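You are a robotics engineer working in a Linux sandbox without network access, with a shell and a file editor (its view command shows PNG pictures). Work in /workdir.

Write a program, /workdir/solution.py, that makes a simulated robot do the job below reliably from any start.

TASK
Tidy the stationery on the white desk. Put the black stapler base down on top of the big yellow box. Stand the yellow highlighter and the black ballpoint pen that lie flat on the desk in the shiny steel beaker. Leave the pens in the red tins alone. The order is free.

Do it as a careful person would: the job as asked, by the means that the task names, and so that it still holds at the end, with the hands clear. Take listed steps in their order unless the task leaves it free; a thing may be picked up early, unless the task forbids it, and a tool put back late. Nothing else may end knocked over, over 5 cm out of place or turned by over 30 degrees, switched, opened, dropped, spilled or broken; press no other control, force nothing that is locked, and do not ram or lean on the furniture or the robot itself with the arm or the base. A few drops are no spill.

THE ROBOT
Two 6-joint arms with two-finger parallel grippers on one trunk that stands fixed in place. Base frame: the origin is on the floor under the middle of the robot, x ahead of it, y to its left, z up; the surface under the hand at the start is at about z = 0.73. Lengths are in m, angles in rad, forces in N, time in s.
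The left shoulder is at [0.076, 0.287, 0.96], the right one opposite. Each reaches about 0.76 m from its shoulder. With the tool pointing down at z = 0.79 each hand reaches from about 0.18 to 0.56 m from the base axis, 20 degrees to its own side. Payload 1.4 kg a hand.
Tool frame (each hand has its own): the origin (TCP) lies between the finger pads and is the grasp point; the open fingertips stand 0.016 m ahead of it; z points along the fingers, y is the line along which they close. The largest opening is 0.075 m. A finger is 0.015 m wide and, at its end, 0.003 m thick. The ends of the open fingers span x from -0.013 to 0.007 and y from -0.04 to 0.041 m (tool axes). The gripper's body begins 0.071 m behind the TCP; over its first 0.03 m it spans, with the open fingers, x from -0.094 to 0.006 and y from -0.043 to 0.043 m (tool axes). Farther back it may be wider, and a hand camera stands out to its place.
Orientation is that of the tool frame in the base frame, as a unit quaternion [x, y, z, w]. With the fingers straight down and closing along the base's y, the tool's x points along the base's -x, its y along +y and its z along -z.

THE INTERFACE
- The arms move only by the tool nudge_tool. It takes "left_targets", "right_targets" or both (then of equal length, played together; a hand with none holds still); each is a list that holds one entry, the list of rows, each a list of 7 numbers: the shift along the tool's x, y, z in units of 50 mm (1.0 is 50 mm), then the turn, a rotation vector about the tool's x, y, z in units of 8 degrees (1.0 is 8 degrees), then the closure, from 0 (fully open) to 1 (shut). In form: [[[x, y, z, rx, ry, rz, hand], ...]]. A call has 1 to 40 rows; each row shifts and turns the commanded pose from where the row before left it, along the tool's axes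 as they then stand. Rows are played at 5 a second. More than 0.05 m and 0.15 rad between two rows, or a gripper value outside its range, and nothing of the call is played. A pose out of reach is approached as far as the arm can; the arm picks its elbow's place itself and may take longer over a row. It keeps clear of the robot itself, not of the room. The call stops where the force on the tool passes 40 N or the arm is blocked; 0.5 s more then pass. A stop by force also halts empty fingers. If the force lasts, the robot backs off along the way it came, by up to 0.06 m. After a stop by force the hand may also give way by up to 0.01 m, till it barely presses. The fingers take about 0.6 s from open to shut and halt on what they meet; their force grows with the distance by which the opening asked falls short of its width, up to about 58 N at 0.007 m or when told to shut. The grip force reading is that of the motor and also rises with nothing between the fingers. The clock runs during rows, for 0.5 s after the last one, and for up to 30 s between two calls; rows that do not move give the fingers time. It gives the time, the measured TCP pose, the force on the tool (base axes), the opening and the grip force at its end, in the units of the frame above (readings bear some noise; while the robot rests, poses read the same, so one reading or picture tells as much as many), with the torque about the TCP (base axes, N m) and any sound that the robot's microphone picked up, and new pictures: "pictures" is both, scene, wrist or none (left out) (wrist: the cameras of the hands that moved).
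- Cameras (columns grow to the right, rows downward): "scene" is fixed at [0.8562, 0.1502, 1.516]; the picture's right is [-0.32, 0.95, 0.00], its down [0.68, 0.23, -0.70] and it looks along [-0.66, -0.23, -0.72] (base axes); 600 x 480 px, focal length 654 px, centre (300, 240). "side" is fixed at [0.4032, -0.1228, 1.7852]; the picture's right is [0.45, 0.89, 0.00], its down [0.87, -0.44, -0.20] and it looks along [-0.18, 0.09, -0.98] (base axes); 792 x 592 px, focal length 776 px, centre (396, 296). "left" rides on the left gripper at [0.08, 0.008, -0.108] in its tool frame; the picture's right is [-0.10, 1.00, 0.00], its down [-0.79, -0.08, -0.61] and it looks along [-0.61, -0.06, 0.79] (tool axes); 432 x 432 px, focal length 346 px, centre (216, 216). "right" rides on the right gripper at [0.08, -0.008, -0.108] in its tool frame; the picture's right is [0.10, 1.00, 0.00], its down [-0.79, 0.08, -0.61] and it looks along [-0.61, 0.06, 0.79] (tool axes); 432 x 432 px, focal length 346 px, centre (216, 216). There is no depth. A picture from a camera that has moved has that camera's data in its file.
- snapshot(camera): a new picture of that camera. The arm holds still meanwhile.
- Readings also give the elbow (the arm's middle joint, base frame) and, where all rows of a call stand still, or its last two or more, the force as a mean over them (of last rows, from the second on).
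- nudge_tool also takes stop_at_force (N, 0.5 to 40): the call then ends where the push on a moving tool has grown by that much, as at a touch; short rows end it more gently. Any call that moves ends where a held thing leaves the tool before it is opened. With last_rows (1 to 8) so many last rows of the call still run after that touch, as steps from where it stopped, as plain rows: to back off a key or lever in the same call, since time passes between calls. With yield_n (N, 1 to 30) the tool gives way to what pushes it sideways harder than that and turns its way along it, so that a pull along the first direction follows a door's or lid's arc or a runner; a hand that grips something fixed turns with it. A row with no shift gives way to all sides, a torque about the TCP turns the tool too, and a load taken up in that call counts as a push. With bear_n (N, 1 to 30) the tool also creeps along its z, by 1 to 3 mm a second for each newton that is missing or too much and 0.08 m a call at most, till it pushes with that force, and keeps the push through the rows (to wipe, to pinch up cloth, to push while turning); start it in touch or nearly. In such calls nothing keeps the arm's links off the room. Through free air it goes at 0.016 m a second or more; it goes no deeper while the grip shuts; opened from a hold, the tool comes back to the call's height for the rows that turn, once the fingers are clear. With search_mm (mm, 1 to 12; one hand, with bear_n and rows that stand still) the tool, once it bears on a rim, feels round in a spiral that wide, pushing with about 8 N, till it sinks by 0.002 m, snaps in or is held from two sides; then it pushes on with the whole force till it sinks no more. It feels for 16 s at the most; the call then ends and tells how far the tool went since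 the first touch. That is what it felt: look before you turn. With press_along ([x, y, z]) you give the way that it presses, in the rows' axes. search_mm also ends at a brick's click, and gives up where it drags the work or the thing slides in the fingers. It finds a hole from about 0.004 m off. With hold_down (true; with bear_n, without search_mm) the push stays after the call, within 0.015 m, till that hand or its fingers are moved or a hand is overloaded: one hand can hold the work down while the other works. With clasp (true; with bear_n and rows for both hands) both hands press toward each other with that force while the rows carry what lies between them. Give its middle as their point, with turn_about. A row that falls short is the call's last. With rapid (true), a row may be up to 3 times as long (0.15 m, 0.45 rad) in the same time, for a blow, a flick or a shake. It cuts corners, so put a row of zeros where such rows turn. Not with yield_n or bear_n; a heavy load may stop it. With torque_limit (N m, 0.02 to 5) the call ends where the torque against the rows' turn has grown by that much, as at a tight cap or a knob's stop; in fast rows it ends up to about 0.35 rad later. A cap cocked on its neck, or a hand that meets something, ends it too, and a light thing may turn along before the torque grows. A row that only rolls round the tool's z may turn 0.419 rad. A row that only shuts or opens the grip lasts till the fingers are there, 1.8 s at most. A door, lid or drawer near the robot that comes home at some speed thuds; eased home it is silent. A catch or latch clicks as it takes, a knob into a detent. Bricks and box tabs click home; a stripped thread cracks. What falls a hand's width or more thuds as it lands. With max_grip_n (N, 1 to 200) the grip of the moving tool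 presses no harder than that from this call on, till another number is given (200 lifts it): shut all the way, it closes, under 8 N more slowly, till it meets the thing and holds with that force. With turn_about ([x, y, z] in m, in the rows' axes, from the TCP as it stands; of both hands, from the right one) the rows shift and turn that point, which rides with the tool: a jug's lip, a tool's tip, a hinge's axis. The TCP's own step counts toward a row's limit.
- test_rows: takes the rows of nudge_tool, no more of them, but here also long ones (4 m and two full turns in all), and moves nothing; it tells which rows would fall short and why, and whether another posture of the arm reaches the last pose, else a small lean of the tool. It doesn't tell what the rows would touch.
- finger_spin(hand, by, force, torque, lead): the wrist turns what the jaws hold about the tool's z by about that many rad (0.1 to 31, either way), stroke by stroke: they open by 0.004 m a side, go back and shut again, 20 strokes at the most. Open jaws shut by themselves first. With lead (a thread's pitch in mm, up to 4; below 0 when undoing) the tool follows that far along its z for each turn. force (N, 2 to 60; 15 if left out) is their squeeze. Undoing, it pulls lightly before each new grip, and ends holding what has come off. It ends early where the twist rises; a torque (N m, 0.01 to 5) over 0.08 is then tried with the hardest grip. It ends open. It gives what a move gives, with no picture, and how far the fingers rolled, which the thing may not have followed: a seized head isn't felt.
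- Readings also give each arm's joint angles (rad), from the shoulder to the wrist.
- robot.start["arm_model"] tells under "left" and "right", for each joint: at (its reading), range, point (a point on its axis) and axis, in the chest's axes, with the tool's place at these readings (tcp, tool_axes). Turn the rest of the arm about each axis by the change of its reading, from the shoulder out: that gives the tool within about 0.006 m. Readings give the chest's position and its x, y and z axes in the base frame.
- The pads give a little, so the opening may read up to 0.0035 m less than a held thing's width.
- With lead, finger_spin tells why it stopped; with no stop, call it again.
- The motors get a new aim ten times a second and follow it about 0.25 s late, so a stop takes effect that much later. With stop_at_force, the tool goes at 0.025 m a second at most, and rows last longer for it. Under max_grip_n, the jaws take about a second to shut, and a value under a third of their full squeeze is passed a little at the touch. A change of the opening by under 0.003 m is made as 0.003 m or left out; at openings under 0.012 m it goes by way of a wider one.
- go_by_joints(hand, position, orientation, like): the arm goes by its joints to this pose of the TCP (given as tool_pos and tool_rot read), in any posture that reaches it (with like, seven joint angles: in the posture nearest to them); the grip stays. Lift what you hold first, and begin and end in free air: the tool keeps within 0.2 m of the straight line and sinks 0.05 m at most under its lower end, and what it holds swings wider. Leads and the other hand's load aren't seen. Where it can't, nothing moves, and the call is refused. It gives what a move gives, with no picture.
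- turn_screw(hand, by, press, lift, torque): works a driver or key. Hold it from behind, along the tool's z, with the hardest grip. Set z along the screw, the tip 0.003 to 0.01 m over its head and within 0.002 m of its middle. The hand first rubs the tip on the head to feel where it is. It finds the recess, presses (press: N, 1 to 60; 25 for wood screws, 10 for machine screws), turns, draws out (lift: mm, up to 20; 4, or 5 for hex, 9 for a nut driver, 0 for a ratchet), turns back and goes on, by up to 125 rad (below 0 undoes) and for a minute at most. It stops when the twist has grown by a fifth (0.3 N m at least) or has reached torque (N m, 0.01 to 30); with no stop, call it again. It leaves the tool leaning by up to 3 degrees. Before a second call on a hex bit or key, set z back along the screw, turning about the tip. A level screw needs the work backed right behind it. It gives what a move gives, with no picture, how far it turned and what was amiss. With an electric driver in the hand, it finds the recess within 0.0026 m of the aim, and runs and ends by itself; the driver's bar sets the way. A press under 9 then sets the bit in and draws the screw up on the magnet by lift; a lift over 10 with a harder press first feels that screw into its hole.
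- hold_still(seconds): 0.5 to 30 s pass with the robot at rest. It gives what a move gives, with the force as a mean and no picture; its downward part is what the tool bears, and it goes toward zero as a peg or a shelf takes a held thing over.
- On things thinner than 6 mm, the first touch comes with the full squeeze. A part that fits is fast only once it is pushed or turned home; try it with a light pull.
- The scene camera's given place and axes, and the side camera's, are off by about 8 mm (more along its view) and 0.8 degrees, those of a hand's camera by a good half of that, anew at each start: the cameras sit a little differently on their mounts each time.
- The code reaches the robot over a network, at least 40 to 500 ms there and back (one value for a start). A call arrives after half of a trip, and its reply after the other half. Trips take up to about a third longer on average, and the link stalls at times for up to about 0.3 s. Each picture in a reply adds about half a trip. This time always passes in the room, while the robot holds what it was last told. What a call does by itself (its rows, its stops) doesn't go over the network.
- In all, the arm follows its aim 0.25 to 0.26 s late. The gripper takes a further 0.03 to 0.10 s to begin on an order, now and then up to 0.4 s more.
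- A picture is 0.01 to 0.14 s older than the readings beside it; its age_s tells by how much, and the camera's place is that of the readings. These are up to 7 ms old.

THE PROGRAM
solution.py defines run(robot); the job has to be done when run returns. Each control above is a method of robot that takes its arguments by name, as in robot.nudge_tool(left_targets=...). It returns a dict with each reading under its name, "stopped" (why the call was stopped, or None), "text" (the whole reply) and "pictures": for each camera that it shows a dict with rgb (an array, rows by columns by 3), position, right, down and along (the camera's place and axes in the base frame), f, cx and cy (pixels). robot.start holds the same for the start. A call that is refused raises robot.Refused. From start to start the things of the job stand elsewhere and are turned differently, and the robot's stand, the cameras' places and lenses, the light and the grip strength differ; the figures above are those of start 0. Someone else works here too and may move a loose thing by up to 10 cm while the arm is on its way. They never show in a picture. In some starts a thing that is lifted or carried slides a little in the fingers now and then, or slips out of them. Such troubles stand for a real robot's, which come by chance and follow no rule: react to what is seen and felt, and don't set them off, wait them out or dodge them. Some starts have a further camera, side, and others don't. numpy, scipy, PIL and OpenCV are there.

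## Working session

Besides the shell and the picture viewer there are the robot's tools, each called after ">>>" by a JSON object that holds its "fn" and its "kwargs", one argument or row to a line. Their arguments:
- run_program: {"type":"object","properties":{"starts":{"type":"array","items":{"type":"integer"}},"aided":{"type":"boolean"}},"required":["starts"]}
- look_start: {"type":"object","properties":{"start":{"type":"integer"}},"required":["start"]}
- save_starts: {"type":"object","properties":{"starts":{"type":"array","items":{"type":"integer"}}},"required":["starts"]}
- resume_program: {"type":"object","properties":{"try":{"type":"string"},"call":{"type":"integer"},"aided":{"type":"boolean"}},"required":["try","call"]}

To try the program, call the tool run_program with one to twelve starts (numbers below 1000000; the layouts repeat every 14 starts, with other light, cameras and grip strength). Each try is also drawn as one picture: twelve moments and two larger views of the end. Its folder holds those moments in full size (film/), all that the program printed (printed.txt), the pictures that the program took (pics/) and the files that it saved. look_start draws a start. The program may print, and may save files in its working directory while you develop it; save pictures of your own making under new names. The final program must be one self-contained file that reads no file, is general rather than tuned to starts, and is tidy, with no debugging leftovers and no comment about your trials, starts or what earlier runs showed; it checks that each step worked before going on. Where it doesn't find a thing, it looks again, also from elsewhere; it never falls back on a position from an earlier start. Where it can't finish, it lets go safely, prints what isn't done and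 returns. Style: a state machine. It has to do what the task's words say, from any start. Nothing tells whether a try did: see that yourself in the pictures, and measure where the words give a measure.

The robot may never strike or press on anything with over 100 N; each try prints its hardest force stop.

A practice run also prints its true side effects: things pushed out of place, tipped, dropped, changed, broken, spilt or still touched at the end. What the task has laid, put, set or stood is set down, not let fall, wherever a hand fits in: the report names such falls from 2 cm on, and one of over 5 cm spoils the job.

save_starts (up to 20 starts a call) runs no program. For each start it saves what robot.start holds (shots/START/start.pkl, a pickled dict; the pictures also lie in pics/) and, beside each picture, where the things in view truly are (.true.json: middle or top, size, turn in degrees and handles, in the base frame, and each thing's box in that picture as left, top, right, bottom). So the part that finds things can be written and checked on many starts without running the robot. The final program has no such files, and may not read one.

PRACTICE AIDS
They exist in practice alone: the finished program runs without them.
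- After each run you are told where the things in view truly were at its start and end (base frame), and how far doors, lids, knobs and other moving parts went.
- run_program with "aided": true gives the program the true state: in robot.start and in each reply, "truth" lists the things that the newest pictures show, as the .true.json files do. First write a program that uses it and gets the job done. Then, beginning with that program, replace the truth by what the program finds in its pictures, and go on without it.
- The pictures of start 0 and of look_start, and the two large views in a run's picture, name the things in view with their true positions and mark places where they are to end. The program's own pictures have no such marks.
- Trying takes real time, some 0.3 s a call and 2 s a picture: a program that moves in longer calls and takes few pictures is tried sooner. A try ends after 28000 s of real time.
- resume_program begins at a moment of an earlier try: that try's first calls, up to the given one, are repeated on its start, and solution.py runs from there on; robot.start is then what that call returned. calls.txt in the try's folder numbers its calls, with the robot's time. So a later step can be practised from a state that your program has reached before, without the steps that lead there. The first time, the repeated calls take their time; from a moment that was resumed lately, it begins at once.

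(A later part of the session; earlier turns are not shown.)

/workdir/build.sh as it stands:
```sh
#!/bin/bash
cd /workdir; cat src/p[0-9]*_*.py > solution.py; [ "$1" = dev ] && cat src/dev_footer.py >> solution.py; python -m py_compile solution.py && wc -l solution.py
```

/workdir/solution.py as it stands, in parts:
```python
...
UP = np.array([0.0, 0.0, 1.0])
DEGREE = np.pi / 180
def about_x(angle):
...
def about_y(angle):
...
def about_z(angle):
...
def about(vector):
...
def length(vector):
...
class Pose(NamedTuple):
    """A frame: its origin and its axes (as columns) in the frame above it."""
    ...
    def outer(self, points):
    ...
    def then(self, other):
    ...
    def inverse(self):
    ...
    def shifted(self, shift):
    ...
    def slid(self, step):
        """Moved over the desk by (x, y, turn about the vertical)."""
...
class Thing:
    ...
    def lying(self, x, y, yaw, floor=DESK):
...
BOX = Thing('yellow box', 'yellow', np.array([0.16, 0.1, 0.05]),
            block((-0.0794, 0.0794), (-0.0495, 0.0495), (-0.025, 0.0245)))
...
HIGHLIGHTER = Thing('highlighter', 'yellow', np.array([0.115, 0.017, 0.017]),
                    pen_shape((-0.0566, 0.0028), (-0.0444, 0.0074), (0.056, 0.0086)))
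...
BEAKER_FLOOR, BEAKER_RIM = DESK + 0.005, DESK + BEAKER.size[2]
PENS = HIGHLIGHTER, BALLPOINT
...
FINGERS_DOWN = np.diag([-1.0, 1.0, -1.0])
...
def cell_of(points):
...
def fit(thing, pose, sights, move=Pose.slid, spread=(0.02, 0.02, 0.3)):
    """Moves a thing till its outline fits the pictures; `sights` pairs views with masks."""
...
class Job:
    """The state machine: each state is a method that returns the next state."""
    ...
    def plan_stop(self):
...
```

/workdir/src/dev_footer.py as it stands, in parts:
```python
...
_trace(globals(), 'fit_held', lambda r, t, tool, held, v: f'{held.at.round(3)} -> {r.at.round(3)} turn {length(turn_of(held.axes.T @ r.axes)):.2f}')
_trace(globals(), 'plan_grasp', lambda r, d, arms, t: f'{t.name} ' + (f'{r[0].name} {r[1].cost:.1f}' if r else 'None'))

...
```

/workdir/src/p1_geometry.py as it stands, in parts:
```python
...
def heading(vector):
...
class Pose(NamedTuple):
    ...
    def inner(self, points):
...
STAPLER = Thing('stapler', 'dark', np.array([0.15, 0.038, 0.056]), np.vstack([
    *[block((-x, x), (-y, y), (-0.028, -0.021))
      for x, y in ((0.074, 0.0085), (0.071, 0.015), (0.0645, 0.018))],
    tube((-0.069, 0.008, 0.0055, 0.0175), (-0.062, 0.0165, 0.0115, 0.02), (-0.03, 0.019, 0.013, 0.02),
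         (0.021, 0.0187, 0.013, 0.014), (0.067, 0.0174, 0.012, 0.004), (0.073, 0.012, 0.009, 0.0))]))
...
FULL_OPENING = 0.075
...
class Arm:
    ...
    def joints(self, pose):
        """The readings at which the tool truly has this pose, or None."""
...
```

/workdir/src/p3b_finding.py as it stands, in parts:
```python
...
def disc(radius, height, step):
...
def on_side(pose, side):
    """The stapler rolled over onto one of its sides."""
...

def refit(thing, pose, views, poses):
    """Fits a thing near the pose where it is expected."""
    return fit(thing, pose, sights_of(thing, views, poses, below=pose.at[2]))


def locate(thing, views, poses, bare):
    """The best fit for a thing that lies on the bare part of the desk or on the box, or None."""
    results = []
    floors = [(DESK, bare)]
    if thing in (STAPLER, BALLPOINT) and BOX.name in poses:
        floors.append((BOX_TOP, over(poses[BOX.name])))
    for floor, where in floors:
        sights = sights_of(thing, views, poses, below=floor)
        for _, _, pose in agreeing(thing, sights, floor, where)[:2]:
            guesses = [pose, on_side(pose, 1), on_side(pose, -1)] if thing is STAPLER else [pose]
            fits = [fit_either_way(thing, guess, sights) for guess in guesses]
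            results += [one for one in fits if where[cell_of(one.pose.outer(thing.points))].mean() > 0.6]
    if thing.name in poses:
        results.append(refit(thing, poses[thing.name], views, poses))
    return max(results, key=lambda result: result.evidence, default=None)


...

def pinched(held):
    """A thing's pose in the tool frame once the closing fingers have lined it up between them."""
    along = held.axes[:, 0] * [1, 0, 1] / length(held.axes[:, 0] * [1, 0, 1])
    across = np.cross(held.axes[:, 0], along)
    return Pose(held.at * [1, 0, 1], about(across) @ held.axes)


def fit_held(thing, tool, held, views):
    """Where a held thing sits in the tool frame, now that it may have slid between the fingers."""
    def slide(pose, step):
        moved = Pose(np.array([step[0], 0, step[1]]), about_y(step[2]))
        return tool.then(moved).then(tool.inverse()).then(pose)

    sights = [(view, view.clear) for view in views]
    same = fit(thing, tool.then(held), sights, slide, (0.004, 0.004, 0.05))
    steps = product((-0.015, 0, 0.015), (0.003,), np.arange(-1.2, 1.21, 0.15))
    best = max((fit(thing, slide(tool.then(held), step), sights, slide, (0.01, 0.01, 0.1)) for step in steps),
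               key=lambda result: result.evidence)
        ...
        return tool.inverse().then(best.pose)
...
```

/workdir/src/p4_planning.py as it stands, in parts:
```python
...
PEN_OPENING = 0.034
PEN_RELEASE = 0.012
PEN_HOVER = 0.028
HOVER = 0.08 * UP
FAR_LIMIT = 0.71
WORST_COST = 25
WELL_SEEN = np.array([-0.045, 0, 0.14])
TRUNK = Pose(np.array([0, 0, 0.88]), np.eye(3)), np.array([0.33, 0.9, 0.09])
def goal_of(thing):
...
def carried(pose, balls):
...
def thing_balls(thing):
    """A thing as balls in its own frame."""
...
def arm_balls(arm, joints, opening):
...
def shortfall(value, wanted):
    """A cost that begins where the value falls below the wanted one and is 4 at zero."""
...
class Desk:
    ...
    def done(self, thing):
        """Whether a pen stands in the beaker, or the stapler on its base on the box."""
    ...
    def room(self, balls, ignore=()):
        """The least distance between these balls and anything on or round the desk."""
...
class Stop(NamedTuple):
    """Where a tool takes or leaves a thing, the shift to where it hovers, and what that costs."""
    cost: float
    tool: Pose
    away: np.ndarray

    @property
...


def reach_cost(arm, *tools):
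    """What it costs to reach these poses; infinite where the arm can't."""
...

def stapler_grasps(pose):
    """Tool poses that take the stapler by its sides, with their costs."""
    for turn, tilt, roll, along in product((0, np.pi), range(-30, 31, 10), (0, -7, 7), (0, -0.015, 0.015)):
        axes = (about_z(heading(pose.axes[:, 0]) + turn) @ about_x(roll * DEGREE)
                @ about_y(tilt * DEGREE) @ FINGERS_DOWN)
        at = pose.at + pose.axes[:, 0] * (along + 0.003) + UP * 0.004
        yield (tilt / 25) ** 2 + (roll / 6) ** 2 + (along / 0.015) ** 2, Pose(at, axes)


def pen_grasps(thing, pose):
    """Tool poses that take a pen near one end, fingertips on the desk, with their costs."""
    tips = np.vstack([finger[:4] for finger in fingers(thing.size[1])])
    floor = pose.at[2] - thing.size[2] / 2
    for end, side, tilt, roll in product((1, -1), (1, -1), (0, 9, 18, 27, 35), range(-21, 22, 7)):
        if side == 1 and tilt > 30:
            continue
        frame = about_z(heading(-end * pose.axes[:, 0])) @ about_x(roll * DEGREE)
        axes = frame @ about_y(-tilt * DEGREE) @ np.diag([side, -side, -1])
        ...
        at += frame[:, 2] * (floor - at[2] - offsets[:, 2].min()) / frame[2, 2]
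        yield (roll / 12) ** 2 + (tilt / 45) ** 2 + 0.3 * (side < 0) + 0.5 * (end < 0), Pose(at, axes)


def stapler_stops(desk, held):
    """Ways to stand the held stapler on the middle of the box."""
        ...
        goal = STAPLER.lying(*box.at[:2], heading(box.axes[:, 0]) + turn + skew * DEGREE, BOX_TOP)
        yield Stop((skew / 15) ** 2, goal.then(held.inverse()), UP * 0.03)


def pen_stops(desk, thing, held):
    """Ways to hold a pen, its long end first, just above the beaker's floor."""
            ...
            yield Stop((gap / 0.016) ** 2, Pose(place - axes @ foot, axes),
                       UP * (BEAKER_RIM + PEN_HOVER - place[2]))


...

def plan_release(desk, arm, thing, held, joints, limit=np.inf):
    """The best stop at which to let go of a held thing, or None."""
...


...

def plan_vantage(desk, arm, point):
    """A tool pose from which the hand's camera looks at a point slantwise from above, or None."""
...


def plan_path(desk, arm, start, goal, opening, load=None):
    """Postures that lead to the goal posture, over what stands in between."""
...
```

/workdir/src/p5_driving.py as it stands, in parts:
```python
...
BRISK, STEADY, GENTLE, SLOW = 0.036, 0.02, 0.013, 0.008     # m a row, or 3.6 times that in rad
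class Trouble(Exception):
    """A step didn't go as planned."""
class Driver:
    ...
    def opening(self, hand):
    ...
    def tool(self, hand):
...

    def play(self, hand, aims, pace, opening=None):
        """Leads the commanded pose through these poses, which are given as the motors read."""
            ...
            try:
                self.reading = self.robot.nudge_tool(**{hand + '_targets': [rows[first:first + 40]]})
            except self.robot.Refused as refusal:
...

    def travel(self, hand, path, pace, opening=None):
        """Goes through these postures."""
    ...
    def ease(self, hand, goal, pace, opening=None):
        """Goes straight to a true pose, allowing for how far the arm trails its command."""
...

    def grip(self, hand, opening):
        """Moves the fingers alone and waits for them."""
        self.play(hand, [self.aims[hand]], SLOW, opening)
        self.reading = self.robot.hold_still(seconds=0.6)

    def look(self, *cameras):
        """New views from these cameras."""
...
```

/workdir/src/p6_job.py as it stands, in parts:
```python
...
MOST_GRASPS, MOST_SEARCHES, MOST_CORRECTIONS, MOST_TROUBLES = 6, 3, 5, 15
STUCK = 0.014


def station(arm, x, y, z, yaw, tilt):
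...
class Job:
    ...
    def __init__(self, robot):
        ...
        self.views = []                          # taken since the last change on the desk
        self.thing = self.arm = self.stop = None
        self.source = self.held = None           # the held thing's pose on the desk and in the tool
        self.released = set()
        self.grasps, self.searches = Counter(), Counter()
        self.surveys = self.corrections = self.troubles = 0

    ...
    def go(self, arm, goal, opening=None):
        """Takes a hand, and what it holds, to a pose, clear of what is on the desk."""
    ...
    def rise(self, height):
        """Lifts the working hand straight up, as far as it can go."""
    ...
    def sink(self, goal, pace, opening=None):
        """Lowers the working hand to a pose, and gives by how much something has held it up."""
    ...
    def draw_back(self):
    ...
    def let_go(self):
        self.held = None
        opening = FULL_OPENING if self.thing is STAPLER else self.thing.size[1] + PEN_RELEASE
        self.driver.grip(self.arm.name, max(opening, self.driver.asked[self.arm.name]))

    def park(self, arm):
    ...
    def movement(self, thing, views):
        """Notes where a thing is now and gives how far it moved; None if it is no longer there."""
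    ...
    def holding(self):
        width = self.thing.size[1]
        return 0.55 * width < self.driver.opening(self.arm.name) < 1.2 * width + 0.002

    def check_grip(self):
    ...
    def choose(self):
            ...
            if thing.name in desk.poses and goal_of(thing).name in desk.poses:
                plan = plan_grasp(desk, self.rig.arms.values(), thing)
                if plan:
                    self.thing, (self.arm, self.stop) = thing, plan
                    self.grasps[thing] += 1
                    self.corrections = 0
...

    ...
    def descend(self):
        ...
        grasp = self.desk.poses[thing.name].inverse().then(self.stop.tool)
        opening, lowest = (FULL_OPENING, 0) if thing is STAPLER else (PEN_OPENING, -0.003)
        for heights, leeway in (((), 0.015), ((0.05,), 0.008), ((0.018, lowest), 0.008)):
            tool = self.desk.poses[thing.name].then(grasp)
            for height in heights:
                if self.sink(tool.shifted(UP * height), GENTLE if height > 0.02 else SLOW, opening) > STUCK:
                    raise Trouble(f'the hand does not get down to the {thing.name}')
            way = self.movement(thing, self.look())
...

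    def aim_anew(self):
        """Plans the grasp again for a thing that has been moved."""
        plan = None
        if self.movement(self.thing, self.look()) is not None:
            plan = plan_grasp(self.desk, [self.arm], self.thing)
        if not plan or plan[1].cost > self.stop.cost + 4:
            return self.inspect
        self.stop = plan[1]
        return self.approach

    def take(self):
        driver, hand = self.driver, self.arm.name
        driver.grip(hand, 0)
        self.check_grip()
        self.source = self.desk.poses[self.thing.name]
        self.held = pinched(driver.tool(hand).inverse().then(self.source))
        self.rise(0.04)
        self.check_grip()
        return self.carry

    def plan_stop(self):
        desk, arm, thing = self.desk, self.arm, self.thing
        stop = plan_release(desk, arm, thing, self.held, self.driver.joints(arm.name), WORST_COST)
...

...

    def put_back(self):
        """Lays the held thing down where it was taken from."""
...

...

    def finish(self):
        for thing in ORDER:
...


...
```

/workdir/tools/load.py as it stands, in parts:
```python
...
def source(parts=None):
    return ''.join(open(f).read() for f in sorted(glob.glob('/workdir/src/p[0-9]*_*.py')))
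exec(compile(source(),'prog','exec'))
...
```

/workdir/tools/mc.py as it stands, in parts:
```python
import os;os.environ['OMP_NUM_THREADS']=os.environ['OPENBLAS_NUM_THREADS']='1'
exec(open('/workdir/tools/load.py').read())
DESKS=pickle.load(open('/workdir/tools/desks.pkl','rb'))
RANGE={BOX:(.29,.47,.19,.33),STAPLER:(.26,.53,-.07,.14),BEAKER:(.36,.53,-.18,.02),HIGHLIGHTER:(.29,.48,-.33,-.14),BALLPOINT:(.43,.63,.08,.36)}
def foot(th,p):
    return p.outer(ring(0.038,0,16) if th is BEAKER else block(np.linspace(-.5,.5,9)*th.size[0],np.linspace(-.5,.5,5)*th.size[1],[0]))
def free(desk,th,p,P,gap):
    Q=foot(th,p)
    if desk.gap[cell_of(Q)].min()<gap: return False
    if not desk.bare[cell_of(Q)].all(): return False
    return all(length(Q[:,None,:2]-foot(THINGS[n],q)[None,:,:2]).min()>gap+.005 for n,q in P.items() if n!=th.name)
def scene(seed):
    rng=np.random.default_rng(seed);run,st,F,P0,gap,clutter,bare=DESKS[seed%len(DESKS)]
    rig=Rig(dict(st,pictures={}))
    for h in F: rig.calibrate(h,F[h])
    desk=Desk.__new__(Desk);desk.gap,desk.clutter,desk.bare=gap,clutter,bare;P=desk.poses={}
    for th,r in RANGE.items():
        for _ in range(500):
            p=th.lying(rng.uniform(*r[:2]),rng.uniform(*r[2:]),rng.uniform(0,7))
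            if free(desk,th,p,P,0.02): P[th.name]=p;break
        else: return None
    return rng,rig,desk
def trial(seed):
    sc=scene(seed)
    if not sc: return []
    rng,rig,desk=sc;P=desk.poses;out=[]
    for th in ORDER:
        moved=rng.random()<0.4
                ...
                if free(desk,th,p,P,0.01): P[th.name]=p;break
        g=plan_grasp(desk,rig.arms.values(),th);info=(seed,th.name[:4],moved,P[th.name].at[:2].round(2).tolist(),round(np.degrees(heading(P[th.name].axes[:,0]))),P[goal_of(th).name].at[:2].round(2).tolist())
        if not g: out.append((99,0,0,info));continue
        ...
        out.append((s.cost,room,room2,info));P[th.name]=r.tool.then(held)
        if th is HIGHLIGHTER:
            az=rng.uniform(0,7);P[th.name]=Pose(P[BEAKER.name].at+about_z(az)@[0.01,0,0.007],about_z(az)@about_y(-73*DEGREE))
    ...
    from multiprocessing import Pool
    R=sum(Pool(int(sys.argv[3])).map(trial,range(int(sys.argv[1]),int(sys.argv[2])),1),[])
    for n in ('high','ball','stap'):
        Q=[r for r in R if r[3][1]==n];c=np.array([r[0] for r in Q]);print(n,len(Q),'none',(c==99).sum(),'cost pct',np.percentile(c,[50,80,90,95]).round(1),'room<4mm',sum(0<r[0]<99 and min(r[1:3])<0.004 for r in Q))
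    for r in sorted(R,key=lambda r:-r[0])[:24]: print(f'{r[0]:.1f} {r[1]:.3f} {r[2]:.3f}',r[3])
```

```bash
cd /workdir && python - <<'E'
import pickle,glob
for f in sorted(glob.glob('runs/*/rec.pkl')):
    st,L=pickle.load(open(f,'rb'))
    for i,(n,kw,r) in enumerate(L):
        if r.get('stopped'):
            print(f,i,r['stopped'])
            for j in range(i-3,i+4):
                n,kw,r=L[j];tr={t['name']:t for t in r.get('truth',[])}
                h='left'
                print('  ',j,n[:5],r.get('time_s'),r.get(h+'_tool_pos'),r.get(h+'_width'),r.get(h+'_grasp_force'),[(k[:4],tr[k]['centre'],tr[k].get('yaw'),tr[k].get('tilt')) for k in ('stapler','photo paper box') if k in tr], r.get('sound'))
            print(L[i][2]['text'][:300])
E
cat > tools/mc2.py <<'E'
exec(open('/workdir/tools/mc.py').read().split("if __name__")[0])
_pg=plan_grasp
def plan_grasp(desk,arms,th):
    g=_pg(desk,arms,th)
    if th is STAPLER:
        print({n[:4]:(p.at[:2].round(2).tolist(),round(np.degrees(heading(p.axes[:,0])))) for n,p in desk.poses.items()})
        if g:
            B=arm_balls(g[0],g[0].joints(g[1].tool),FULL_OPENING);r=np.array([desk.room(b[None],[th.name]) for b in B]);k=r.argmin()
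            print('  ',g[0].name,r[k].round(3),'ball in tool',g[1].tool.inner(B[k,:3]).round(3),B[k].round(3))
    return g
for s in sys.argv[1:]: trial(int(s))
E
python tools/mc2.py 4 69 7 39 70 115
```

```text
runs/009_start1/rec.pkl 151 stopped in row 6 (left hand): the held thing left the tool; the commanded pose is now the measured one
   148 nudge 189.9 [0.3313, 0.056, 0.7643] 0.034 56.8 [('stap', [0.329, 0.046, 0.746], -53.0, 0), ('phot', [0.378, 0.226, 0.755], -121.0, 0)] None
   149 hold_ 191.1 [0.3313, 0.056, 0.7643] 0.034 56.9 [('stap', [0.329, 0.046, 0.746], -53.0, 0), ('phot', [0.378, 0.226, 0.755], -121.0, 0)] None
   150 nudge 192.7 [0.3278, 0.0587, 0.7894] 0.0337 57.4 [('stap', [0.326, 0.049, 0.772], -53.0, 2), ('phot', [0.378, 0.226, 0.755], -121.0, 0)] None
   151 nudge 194.8 [0.3392, 0.0801, 0.8305] 0.0 43.1 [('stap', [0.324, 0.066, 0.746], -45.0, 0), ('phot', [0.378, 0.226, 0.755], -121.0, 0)] None
   152 nudge 196.2 [0.3392, 0.08, 0.8305] 0.0533 0.1 [('stap', [0.324, 0.066, 0.746], -45.0, 0), ('phot', [0.378, 0.226, 0.755], -121.0, 0)] None
   153 hold_ 197.3 [0.3392, 0.08, 0.8305] 0.0533 0.1 [('stap', [0.324, 0.066, 0.746], -45.0, 0), ('phot', [0.378, 0.226, 0.755], -121.0, 0)] None
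   154 nudge 199.7 [0.3376, 0.0805, 0.9142] 0.0533 0.0 [('stap', [0.324, 0.066, 0.746], -45.0, 0), ('phot', [0.378, 0.226, 0.755], -121.0, 0)] None
time_s: 194.8
left_tool_pos: [0.3392, 0.0801, 0.8305]
left_tool_rot: [0.333, 0.942, 0.007, -0.044]
left_ft_force: [0.2, -0.5, 0.6]
left_moment: [0.01, 0.03, -0.04]
left_width: 0.0
left_grasp_force: 43.1
left_joint angles: [0.663, 0.688, 0.0, 1.52, 1.019, 1.557, -0.017]
left_elbow: [0.2082, 0.1838, 1
runs/010_start27/rec.pkl 127 stopped in row 10 (left hand): the held thing left the tool; the commanded pose is now the measured one
   124 nudge 202.7 [0.3534, 0.0468, 0.7635] 0.0341 58.0 [('stap', [0.354, 0.05, 0.746], -16.0, 0), ('phot', [0.433, 0.305, 0.755], -15.0, 0)] None
   125 hold_ 204.1 [0.3534, 0.0468, 0.7635] 0.0341 58.4 [('stap', [0.354, 0.05, 0.746], -16.0, 0), ('phot', [0.433, 0.305, 0.755], -15.0, 0)] None
   126 nudge 205.8 [0.3466, 0.0529, 0.7884] 0.0341 57.8 [('stap', [0.346, 0.056, 0.77], -16.0, 2), ('phot', [0.433, 0.305, 0.755], -15.0, 0)] None
   127 nudge 208.5 [0.4135, 0.1801, 0.8345] 0.0 44.4 [('stap', [0.41, 0.146, 0.746], -16.0, 0), ('phot', [0.433, 0.305, 0.755], -15.0, 0)] None
   128 nudge 209.7 [0.4134, 0.1799, 0.8343] 0.0 44.3 [('stap', [0.41, 0.146, 0.746], -16.0, 0), ('phot', [0.433, 0.305, 0.755], -15.0, 0)] None
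   129 hold_ 211.0 [0.4134, 0.1799, 0.8343] 0.0 44.1 [('stap', [0.41, 0.146, 0.746], -16.0, 0), ('phot', [0.433, 0.305, 0.755], -15.0, 0)] None
   130 nudge 212.5 [0.4134, 0.1798, 0.8343] 0.075 0.0 [('stap', [0.41, 0.146, 0.746], -16.0, 0), ('phot', [0.433, 0.305, 0.755], -15.0, 0)] None
time_s: 208.5
left_tool_pos: [0.4135, 0.1801, 0.8345]
left_tool_rot: [0.152, 0.985, -0.021, 0.076]
left_ft_force: [3.5, -3.2, -0.9]
left_moment: [0.04, -0.01, 0.07]
left_width: 0.0
left_grasp_force: 44.4
left_joint angles: [0.318, 0.524, 0.0, 1.737, 0.723, 1.555, 0.014]
left_elbow: [0.2049, 0.2521, 
{'yell': ([0.46, 0.26], 32), 'stap': ([0.42, 0.05], -169), 'beak': ([0.43, -0.02], 35), 'high': ([0.42, -0.02], 157), 'ball': ([0.44, -0.03], -150)}
   left -0.001 ball in tool [-0.006 -0.053 -0.04 ] [0.451 0.007 0.8   0.   ]
{'yell': ([0.39, 0.26], -13), 'stap': ([0.36, -0.0], 3), 'beak': ([0.41, -0.07], -13), 'high': ([0.41, -0.08], -63), 'ball': ([0.4, -0.07], -105)}
   left -0.001 ball in tool [-0.069 -0.038 -0.04 ] [ 0.412 -0.035  0.823  0.   ]
{'yell': ([0.4, 0.32], -49), 'stap': ([0.39, -0.01], 112), 'beak': ([0.47, 0.02], 86), 'high': ([0.48, 0.01], -20), 'ball': ([0.46, 0.03], 15)}
   left -0.001 ball in tool [-0.032  0.035 -0.086] [0.418 0.008 0.854 0.018]
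{'yell': ([0.38, 0.27], 54), 'stap': ([0.34, 0.15], -43), 'beak': ([0.39, -0.13], 17), 'high': ([0.39, -0.12], 70), 'ball': ([0.38, -0.14], -180)}
   left 0.0 ball in tool [ 0.007  0.045 -0.005] [0.374 0.171 0.768 0.   ]
{'yell': ([0.36, 0.29], 129), 'stap': ([0.36, -0.11], -45), 'beak': ([0.41, -0.04], 67), 'high': ([0.41, -0.05], -96), 'ball': ([0.41, -0.03], 75)}
   left 0.002 ball in tool [ 0.007  0.057 -0.061] [ 0.384 -0.063  0.827  0.   ]
{'yell': ([0.42, 0.27], -142), 'stap': ([0.48, -0.07], 47), 'beak': ([0.43, -0.0], 109), 'high': ([0.43, -0.01], -56), 'ball': ([0.42, 0.01], 120)}
```

```bash
cd /workdir && cp -r src /tmp/src_v10 && cp -r src tools/src_v10 && python - <<'E'
def sub(p,*pairs):
    p='/workdir/src/'+p;s=open(p).read()
    for a,b in pairs:
        assert s.count(a)==1,(p,a,s.count(a));s=s.replace(a,b)
    open(p,'w').write(s)
def between(p,a,b,new):
    p='/workdir/src/'+p;s=open(p).read();i=s.index(a);j=s.index(b,i)
    open(p,'w').write(s[:i]+new+s[j:])

between('p3b_finding.py','def pinched','def fit_held','''def pinched(held):
    """A thing's pose in the tool frame once the closing fingers have lined it up between them."""
    across = held.axes[:, 1 + abs(held.axes[1, 1:]).argmax()]
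    return Pose(held.at * [1, 0, 1], about(np.cross(across, [0, np.sign(across[1]), 0])) @ held.axes)


''')
sub('p3b_finding.py',('''def refit(''','''def fallen(thing, pose):
    """Whether the stapler lies on its side."""
    return thing is STAPLER and pose.axes[2, 2] < 0.65


def refit('''))

sub('p4_planning.py',('''PEN_RELEASE = 0.012
''','''PEN_RELEASE = 0.012
SNUG = 0.018
'''),
('''WELL_SEEN =''','''BETWEEN_HANDS = np.array([0.36, 0.03])
WELL_SEEN ='''),
('''    """Where a tool takes or leaves a thing, the shift to where it hovers, and what that costs."""
    cost: float
    tool: Pose
    away: np.ndarray
''','''    """Where a tool takes or leaves a thing, the shift to where it hovers, and how wide it opens."""
    cost: float
    tool: Pose
    away: np.ndarray
    opening: float
'''),
('''    """Tool poses that take a pen near one end, fingertips on the desk, with their costs."""''',
 '''    """Ways to take a pen near one end, fingertips on the desk."""'''),
('''        yield (roll / 12) ** 2 + (tilt / 45) ** 2 + 0.3 * (side < 0) + 0.5 * (end < 0), Pose(at, axes)
''','''        cost = (roll / 12) ** 2 + (tilt / 45) ** 2 + 0.3 * (side < 0) + 0.5 * (end < 0)
        yield Stop(cost, Pose(at, axes), HOVER, PEN_OPENING)
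'''),
('''goal.then(held.inverse()), UP * 0.03)
''','''goal.then(held.inverse()), UP * 0.03, FULL_OPENING)
'''),
('''                       UP * (BEAKER_RIM + PEN_HOVER - place[2]))
''','''                       UP * (BEAKER_RIM + PEN_HOVER - place[2]), thing.size[1] + PEN_RELEASE)


def desk_stop(thing, held, berth):
    """The way to lay a held thing down on the desk at this pose."""
    tool = berth.then(held.inverse())
    return Stop(0, tool, -0.06 * tool.axes[:, 2], abs(held.axes[1]) @ thing.size + SNUG)
'''))
between('p4_planning.py','def stapler_grasps','def pen_grasps','''def stapler_grasps(pose):
    """Ways to take the stapler by its sides or, if it lies on one of them, near its hinge."""
    for turn, tilt in product((0, np.pi), range(-30, 31, 10)):
        frame = about_z(heading(pose.axes[:, 0]) + turn)
        axes = about_y(tilt * DEGREE) @ FINGERS_DOWN
        if fallen(STAPLER, pose):
            tool = Pose(pose.outer(np.array([0.03, 0, -0.002])) + UP * 0.011, frame @ axes)
            yield Stop((tilt / 15) ** 2, tool, HOVER, FULL_OPENING)
            continue
        for roll, along in product((0, -7, 7), (0, -0.015, 0.015)):
            tool = Pose(pose.outer(np.array([along + 0.003, 0, 0.004])), frame @ about_x(roll * DEGREE) @ axes)
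            cost = (tilt / 25) ** 2 + (roll / 6) ** 2 + (along / 0.015) ** 2
            yield Stop(cost, tool, HOVER, FULL_OPENING)
            yield Stop(cost + 1.5, tool, HOVER, STAPLER.size[1] + SNUG)


''')
between('p4_planning.py','def plan_release','def plan_vantage','''def plan_release(desk, arm, thing, held, joints, limit, berth=None):
    """The best stop at which to let go of a held thing, at its goal or else at the berth; or None."""
    if berth:
        stops = [desk_stop(thing, held, berth)]
    else:
        stops = stapler_stops(desk, held) if thing is STAPLER else pen_stops(desk, thing, held)
    best = None
    for stop in sorted(stops, key=lambda stop: stop.cost):
        if stop.cost >= limit:
            break
        cost = stop.cost + reach_cost(arm, stop.tool, stop.hover)
        if cost >= limit:
            continue
        there = arm.joints(stop.tool)
        cost += 0.15 * length(there - joints)
        if thing in PENS and cost < limit:
            balls = carried(stop.tool.then(held), thing_balls(thing))
            cost += shortfall(desk.room(balls, [thing.name]), 0.012)
        if cost < limit:
            cost += 2 * shortfall(desk.room(arm_balls(arm, there, stop.opening), [thing.name]), 0.012)
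        if cost < limit:
            best, limit = stop._replace(cost=cost), cost
    return best


class Plan(NamedTuple):
    """The arm and the grasp for a thing, and its berth on the desk if it can't go to its goal yet."""
    arm: Arm
    grasp: Stop
    berth: Pose | None


def plan_grasp(desk, arms, thing, pose, berth=None):
    """The best plan for taking a thing from this pose to its goal or to the berth, or None."""
    if fallen(thing, pose) and not berth:
        return None
    choices = []
    for arm, grasp in product(arms, stapler_grasps(pose) if thing is STAPLER else pen_grasps(thing, pose)):
        cost = grasp.cost + reach_cost(arm, grasp.tool, grasp.hover)
        if cost < WORST_COST:
            room = desk.room(arm_balls(arm, arm.joints(grasp.tool), grasp.opening), [thing.name])
            choices.append((cost + 2 * shortfall(room, 0.014), arm, grasp))
    best, least, tried = None, WORST_COST, []
    for cost, arm, grasp in sorted(choices, key=lambda choice: choice[0]):
        held = pinched(grasp.tool.inverse().then(pose))
        if cost >= least or any(arm is other and np.allclose(held.axes[:, 0], way, atol=0.01)
                                and length(held.at - at) < 0.008 for other, at, way in tried):
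            continue
        tried.append((arm, held.at, held.axes[:, 0]))
        release = plan_release(desk, arm, thing, held, arm.joints(grasp.tool), least - cost, berth)
        if release:
            least = cost + release.cost
            best = Plan(arm, grasp._replace(cost=least), berth)
    return best


def plan_relay(desk, arms, thing, pose):
    """A plan that brings a thing to a free place from which it can go to its goal, or None.

    A fallen stapler is left there on the edge of its base, so that it tips upright.
    """
    places = []
    for shift, yaw in product(disc(0.21, 0, 0.035), np.arange(0, 2 * np.pi, 30 * DEGREE)):
        place = thing.lying(*(BETWEEN_HANDS + shift[:2]), yaw)
        balls = carried(place, thing_balls(thing))
        if desk.bare[cell_of(balls)].all():
            room = desk.room(balls + [0, 0, 0.03, 0], [thing.name])
            if room > 0.02:
                places.append((length(shift) - 3 * room, yaw, place))
    best, least, tried = None, np.inf, Counter()
    for _, yaw, place in sorted(places, key=lambda choice: choice[0]):
        tried[yaw] += 1
        if tried[yaw] > (1 if best else 6):
            continue
        berth = place
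        if fallen(thing, pose):
            berth = place.then(Pose(UP * 0.012, about_x(np.sign(pose.axes[2, 1]) * 25 * DEGREE)))
        first = plan_grasp(desk, arms, thing, pose, berth)
        second = first and first.grasp.cost < least and plan_grasp(desk, arms, thing, place)
        if second and first.grasp.cost + second.grasp.cost < least:
            best, least = first, first.grasp.cost + second.grasp.cost
    return best


''')

sub('p5_driving.py',('''    def play(self, hand, aims, pace, opening=None):''','''    def play(self, hand, aims, pace, opening=None, **options):'''),
('''self.robot.nudge_tool(**{hand + '_targets': [rows[first:first + 40]]})''','''self.robot.nudge_tool(**{hand + '_targets': [rows[first:first + 40]]}, **options)'''),
('''    def grip(self, hand, opening):
        """Moves the fingers alone and waits for them."""
        self.play(hand, [self.aims[hand]], SLOW, opening)
''','''    def grip(self, hand, opening, **options):
        """Moves the fingers alone and waits for them."""
        self.play(hand, [self.aims[hand]], SLOW, opening, **options)
'''))

sub('p6_job.py',
('''STUCK = 0.014
''','''STUCK = 0.014
FIRM_GRIP, LIGHT_GRIP = 200, 15     # N; the light one doesn't work the stapler
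'''),
('''        self.thing = self.arm = self.stop = None
        self.source = self.held = None           # the held thing's pose on the desk and in the tool
''','''        self.thing = self.arm = self.stop = None
        self.held = None                         # the held thing's pose in the tool frame
        self.berth = None                        # where on the desk it may be laid down
'''),
('''        opening = FULL_OPENING if self.thing is STAPLER else self.thing.size[1] + PEN_RELEASE
        self.driver.grip(self.arm.name, max(opening, self.driver.asked[self.arm.name]))
''','''        self.driver.grip(self.arm.name, max(self.stop.opening, self.driver.asked[self.arm.name]))
'''),
('''        width = self.thing.size[1]
''','''        width = abs(self.held.axes[1]) @ self.thing.size
'''),
('''                plan = plan_grasp(desk, self.rig.arms.values(), thing)
                if plan:
                    self.thing, (self.arm, self.stop) = thing, plan
''','''                task = desk, self.rig.arms.values(), thing, desk.poses[thing.name]
                plan = plan_grasp(*task) or plan_relay(*task)
                if plan:
                    self.thing, (self.arm, self.stop, self.berth) = thing, plan
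'''),
('''        opening, lowest = (FULL_OPENING, 0) if thing is STAPLER else (PEN_OPENING, -0.003)
''','''        lowest = 0 if thing is STAPLER else -0.003
'''),
('''                if self.sink(tool.shifted(UP * height), GENTLE if height > 0.02 else SLOW, opening) > STUCK:
''','''                pace = GENTLE if height > 0.02 else SLOW
                if self.sink(tool.shifted(UP * height), pace, self.stop.opening) > STUCK:
'''),
('''        plan = None
        if self.movement(self.thing, self.look()) is not None:
            plan = plan_grasp(self.desk, [self.arm], self.thing)
        if not plan or plan[1].cost > self.stop.cost + 4:
            return self.inspect
        self.stop = plan[1]
''','''        thing, plan = self.thing, None
        if self.movement(thing, self.look()) is not None:
            plan = plan_grasp(self.desk, [self.arm], thing, self.desk.poses[thing.name])
        if not plan or plan.grasp.cost > self.stop.cost + 4:
            return self.inspect
        _, self.stop, self.berth = plan
'''))
between('p6_job.py','    def take(self)','    def plan_stop','''    def take(self):
        """Grips the thing and lifts it."""
        driver, hand, pose = self.driver, self.arm.name, self.desk.poses[self.thing.name]
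        driver.grip(hand, 0, max_grip_n=LIGHT_GRIP if fallen(self.thing, pose) else FIRM_GRIP)
        following = self.lay_down if self.berth else self.carry
        self.held, self.berth = pinched(driver.tool(hand).inverse().then(pose)), self.berth or pose
        self.check_grip()
        self.rise(0.04)
        self.check_grip()
        return following

''')
between('p6_job.py','    def put_back(self)','    def finish','''    def lay_down(self):
        """Lays the held thing on the desk: back where it was, or where it is easier to take."""
        self.stop = desk_stop(self.thing, self.held, self.berth)
        self.go(self.arm, self.stop.tool.shifted(UP * 0.04))
        for height in (0.016, -0.002):
            if self.sink(self.stop.tool.shifted(UP * height), SLOW) > STUCK:
                break
        self.desk.poses[self.thing.name] = self.berth
        self.let_go()
        self.driver.ease(self.arm.name, self.stop.hover, SLOW)
        return self.inspect

    def recover(self):
        """After trouble, gets the working hand empty and free."""
        self.views = []
        if self.held:
            self.driver.grip(self.arm.name, 0)
            if self.holding():
                self.draw_back()
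                return self.lay_down
            self.desk.poses.pop(self.thing.name, None)
        if self.arm:
            self.let_go()
            self.draw_back()
        return self.inspect

    def give_up(self):
        """Leaves the hand empty and raised, as far as that can still be done."""
        if self.held:
            with suppress(Trouble):
                self.lay_down()
        if self.arm:
            with suppress(Trouble):
                self.let_go()
                self.draw_back()
        return self.finish

''')
sub('dev_footer.py',('put_back','lay_down'),("lambda r, d, arms, t: f'{t.name} ' + (f'{r[0].name} {r[1].cost:.1f}' if r else 'None'))","lambda r, d, arms, t, *a: f'{t.name} ' + (f'{r[0].name} {r[1].cost:.1f} open {r[1].opening:.3f} {r[2] and r[2].at.round(2)}' if r else 'None'))"))
E
./build.sh; awk 'length>110' solution.py; python --version
cd tools && python - <<'E'
s=open('mc.py').read()
i=s.index("        g=plan_grasp(desk,rig.arms.values(),th)");j=s.index("        if th is HIGHLIGHTER:")
s=s[:i]+'''        if FALL and th is STAPLER: P[th.name]=on_side(P[th.name],rng.choice([-1,1]))
        info=(seed,th.name[:4],moved,P[th.name].at[:2].round(2).tolist(),round(np.degrees(heading(P[th.name].axes[:,0]))),P[goal_of(th).name].at[:2].round(2).tolist())
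        t0=time.time();task=desk,rig.arms.values(),th,P[th.name];g=plan_grasp(*task) or plan_relay(*task)
        if not g: out.append((99,0,0,info));continue
        arm,s,berth=g;held=pinched(s.tool.inverse().then(P[th.name]));r=plan_release(desk,arm,th,held,arm.joints(s.tool),99,berth)
        room=desk.room(arm_balls(arm,arm.joints(s.tool),s.opening),[th.name])
        room2=desk.room(arm_balls(arm,arm.joints(r.tool),r.opening),[th.name])
        if berth: info+=('relay',arm.name,berth.at[:2].round(2).tolist(),round(time.time()-t0))
        out.append((s.cost,room,room2,info));P[th.name]=r.tool.then(held)
'''+s[j:]
s=s.replace("def foot","FALL=os.environ.get('FALL')\ndef foot").replace("range(int(sys.argv[1]),int(sys.argv[2]))","eval(sys.argv[1])").replace("sys.argv[3]","2").replace("c=np.array([r[0] for r in Q])","c=np.array([r[0] for r in Q]+[0])")
open('mc.py','w').write(s)
E
time python mc.py "[24,61,115,4,69,7,39,70]" | head -16;  time FALL=1 python mc.py "range(12)" | grep stap
```

```text
1520 solution.py
            tool = Pose(pose.outer(np.array([along + 0.003, 0, 0.004])), frame @ about_x(roll * DEGREE) @ axes)
                self.reading = self.robot.nudge_tool(**{hand + '_targets': [rows[first:first + 40]]}, **options)
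Python 3.13.15
high 8 none 0 cost pct [2.  3.4 3.7 3.7] room<4mm 0
ball 8 none 1 cost pct [ 3.9  5.9 25.6 62.3] room<4mm 0
stap 8 none 0 cost pct [4.3 6.9 8.4 8.7] room<4mm 1
99.0 0.000 0.000 (61, 'ball', True, [0.68, 0.38], -83, [0.48, -0.05])
9.0 0.003 0.014 (4, 'stap', True, [0.42, 0.05], -169, [0.46, 0.26])
8.3 0.006 0.015 (69, 'stap', True, [0.36, -0.0], 3, [0.39, 0.26])
7.2 0.010 0.010 (70, 'ball', True, [0.51, 0.24], 2, [0.41, -0.04])
6.0 0.006 0.015 (7, 'stap', False, [0.39, -0.01], 112, [0.4, 0.32])
5.1 0.013 0.012 (4, 'ball', False, [0.6, 0.36], -77, [0.43, -0.02])
4.4 0.009 0.014 (39, 'stap', True, [0.34, 0.15], -43, [0.38, 0.27])
4.3 0.009 0.030 (115, 'stap', False, [0.48, -0.07], 47, [0.42, 0.27], 'relay', 'right', [0.31, -0.02], 2)
4.2 0.011 0.019 (115, 'ball', False, [0.51, 0.15], -104, [0.43, -0.0])
3.9 0.015 0.012 (39, 'ball', True, [0.58, 0.4], -50, [0.39, -0.13])
3.9 0.015 0.013 (69, 'ball', False, [0.52, 0.31], 135, [0.41, -0.07])
3.7 0.015 0.010 (7, 'high', False, [0.46, -0.21], -154, [0.47, 0.02])
3.7 0.015 0.010 (39, 'high', False, [0.33, -0.29], 90, [0.39, -0.13])
stap 12 none 0 cost pct [1.5 5.2 8.1 8.7] room<4mm 2
9.1 0.009 0.005 (4, 'stap', True, [0.42, 0.05], -169, [0.46, 0.26], 'relay', 'left', [0.34, 0.06], 1)
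8.5 -0.000 0.013 (10, 'stap', True, [0.42, 0.09], -28, [0.32, 0.26], 'relay', 'left', [0.37, 0.1], 0)
6.6 0.001 0.015 (0, 'stap', False, [0.34, 0.02], 11, [0.4, 0.23], 'relay', 'left', [0.34, 0.06], 1)
3.0 0.007 0.011 (6, 'stap', True, [0.45, -0.09], -87, [0.39, 0.24], 'relay', 'right', [0.36, 0.03], 1)
2.6 0.009 0.008 (9, 'stap', False, [0.38, 0.03], 26, [0.45, 0.23], 'relay', 'right', [0.36, 0.03], 0)
2.5 0.015 0.009 (3, 'stap', False, [0.39, -0.04], -65, [0.39, 0.2], 'relay', 'right', [0.36, 0.03], 1)
real	0m32.118s
user	1m0.382s
sys	0m0.290s

real	0m34.283s
user	1m3.855s
sys	0m0.162s
```

```bash
cd /workdir && python - <<'E'
def sub(p,*pairs):
    p='/workdir/src/'+p;s=open(p).read()
    for a,b in pairs:
        assert s.count(a)==1,(p,a,s.count(a));s=s.replace(a,b)
    open(p,'w').write(s)
sub('p4_planning.py',("            if room > 0.02:","            if room > 0.025:"),
("""            tool = Pose(pose.outer(np.array([along + 0.003, 0, 0.004])), frame @ about_x(roll * DEGREE) @ axes)
""","""            at = pose.outer(np.array([along + 0.003, 0, 0.004]))
            tool = Pose(at, frame @ about_x(roll * DEGREE) @ axes)
"""))
sub('p5_driving.py',("""            try:
                self.reading = self.robot.nudge_tool(**{hand + '_targets': [rows[first:first + 40]]}, **options)
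""","""            options[hand + '_targets'] = [rows[first:first + 40]]
            try:
                self.reading = self.robot.nudge_tool(**options)
"""))
sub('p3b_finding.py',('''def locate(''','''def tumbled(pose, sights):
    """The best fit near this pose for the stapler as it may lean against something."""
    def move(start, step):
        return Pose(start.at + step[:3], about(step[3:]) @ start.axes)

    leans = [Pose(UP * 0.025, about_y(side * 0.35)) for side in (1, -1)]
    leans += [Pose(UP * 0.008, about_x(side * 0.7)) for side in (1, -1)]
    guesses = [pose.slid([0, 0, turn]).then(lean) for turn, lean in product((0, np.pi), leans)]
    for _ in range(2):
        fits = [fit(STAPLER, guess, sights, move, [0.02] * 3 + [0.3] * 3) for guess in guesses]
        guesses = [one.pose for one in fits]
    return max(fits, key=lambda result: result.evidence)


def locate('''))
open('/workdir/src/dev_accident.py','w').write('''

import os
ORDER = STAPLER,
_carry = Job.carry


def _accident(self):
    if getattr(self, 'dropped', 0):
        return _carry(self)
    self.dropped = 1
    seed = int(''.join(c for c in os.getcwd().split('start')[-1] if c.isdigit()) or 0)
    self.plan_stop()
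    arm, driver = self.arm, self.driver
    path = plan_path(self.desk, arm, driver.joints(arm.name), arm.joints(self.stop.hover), driver.opening(arm.name), (self.thing, self.held))
    path = np.vstack([np.linspace(a, b, 6)[1:] for a, b in zip(path, path[1:])])
    box = self.desk.poses[BOX.name]
    out = [length(np.maximum(abs(box.inner(arm.pose(j).then(self.held).at))[:2] - BOX.size[:2] / 2, 0)) for j in path]
    k = int(np.argmax(np.array(out) < (0.004, 0.01, 0.02)[seed % 3]))
    driver.travel(arm.name, path[:k + 1], STEADY)
    driver.grip(arm.name, FULL_OPENING)
    self.rise(0.05)
    raise Trouble('accident')


Job.carry = _accident
''')
open('/workdir/build.sh','w').write('''#!/bin/bash
cd /workdir; cat src/p[0-9]*_*.py > solution.py; [ -n "$2" ] && cat src/dev_$2.py >> solution.py; [ "$1" = dev ] && cat src/dev_footer.py >> solution.py; python -m py_compile solution.py && wc -l solution.py
''')
E
./build.sh dev accident
```

```text
1620 solution.py
```

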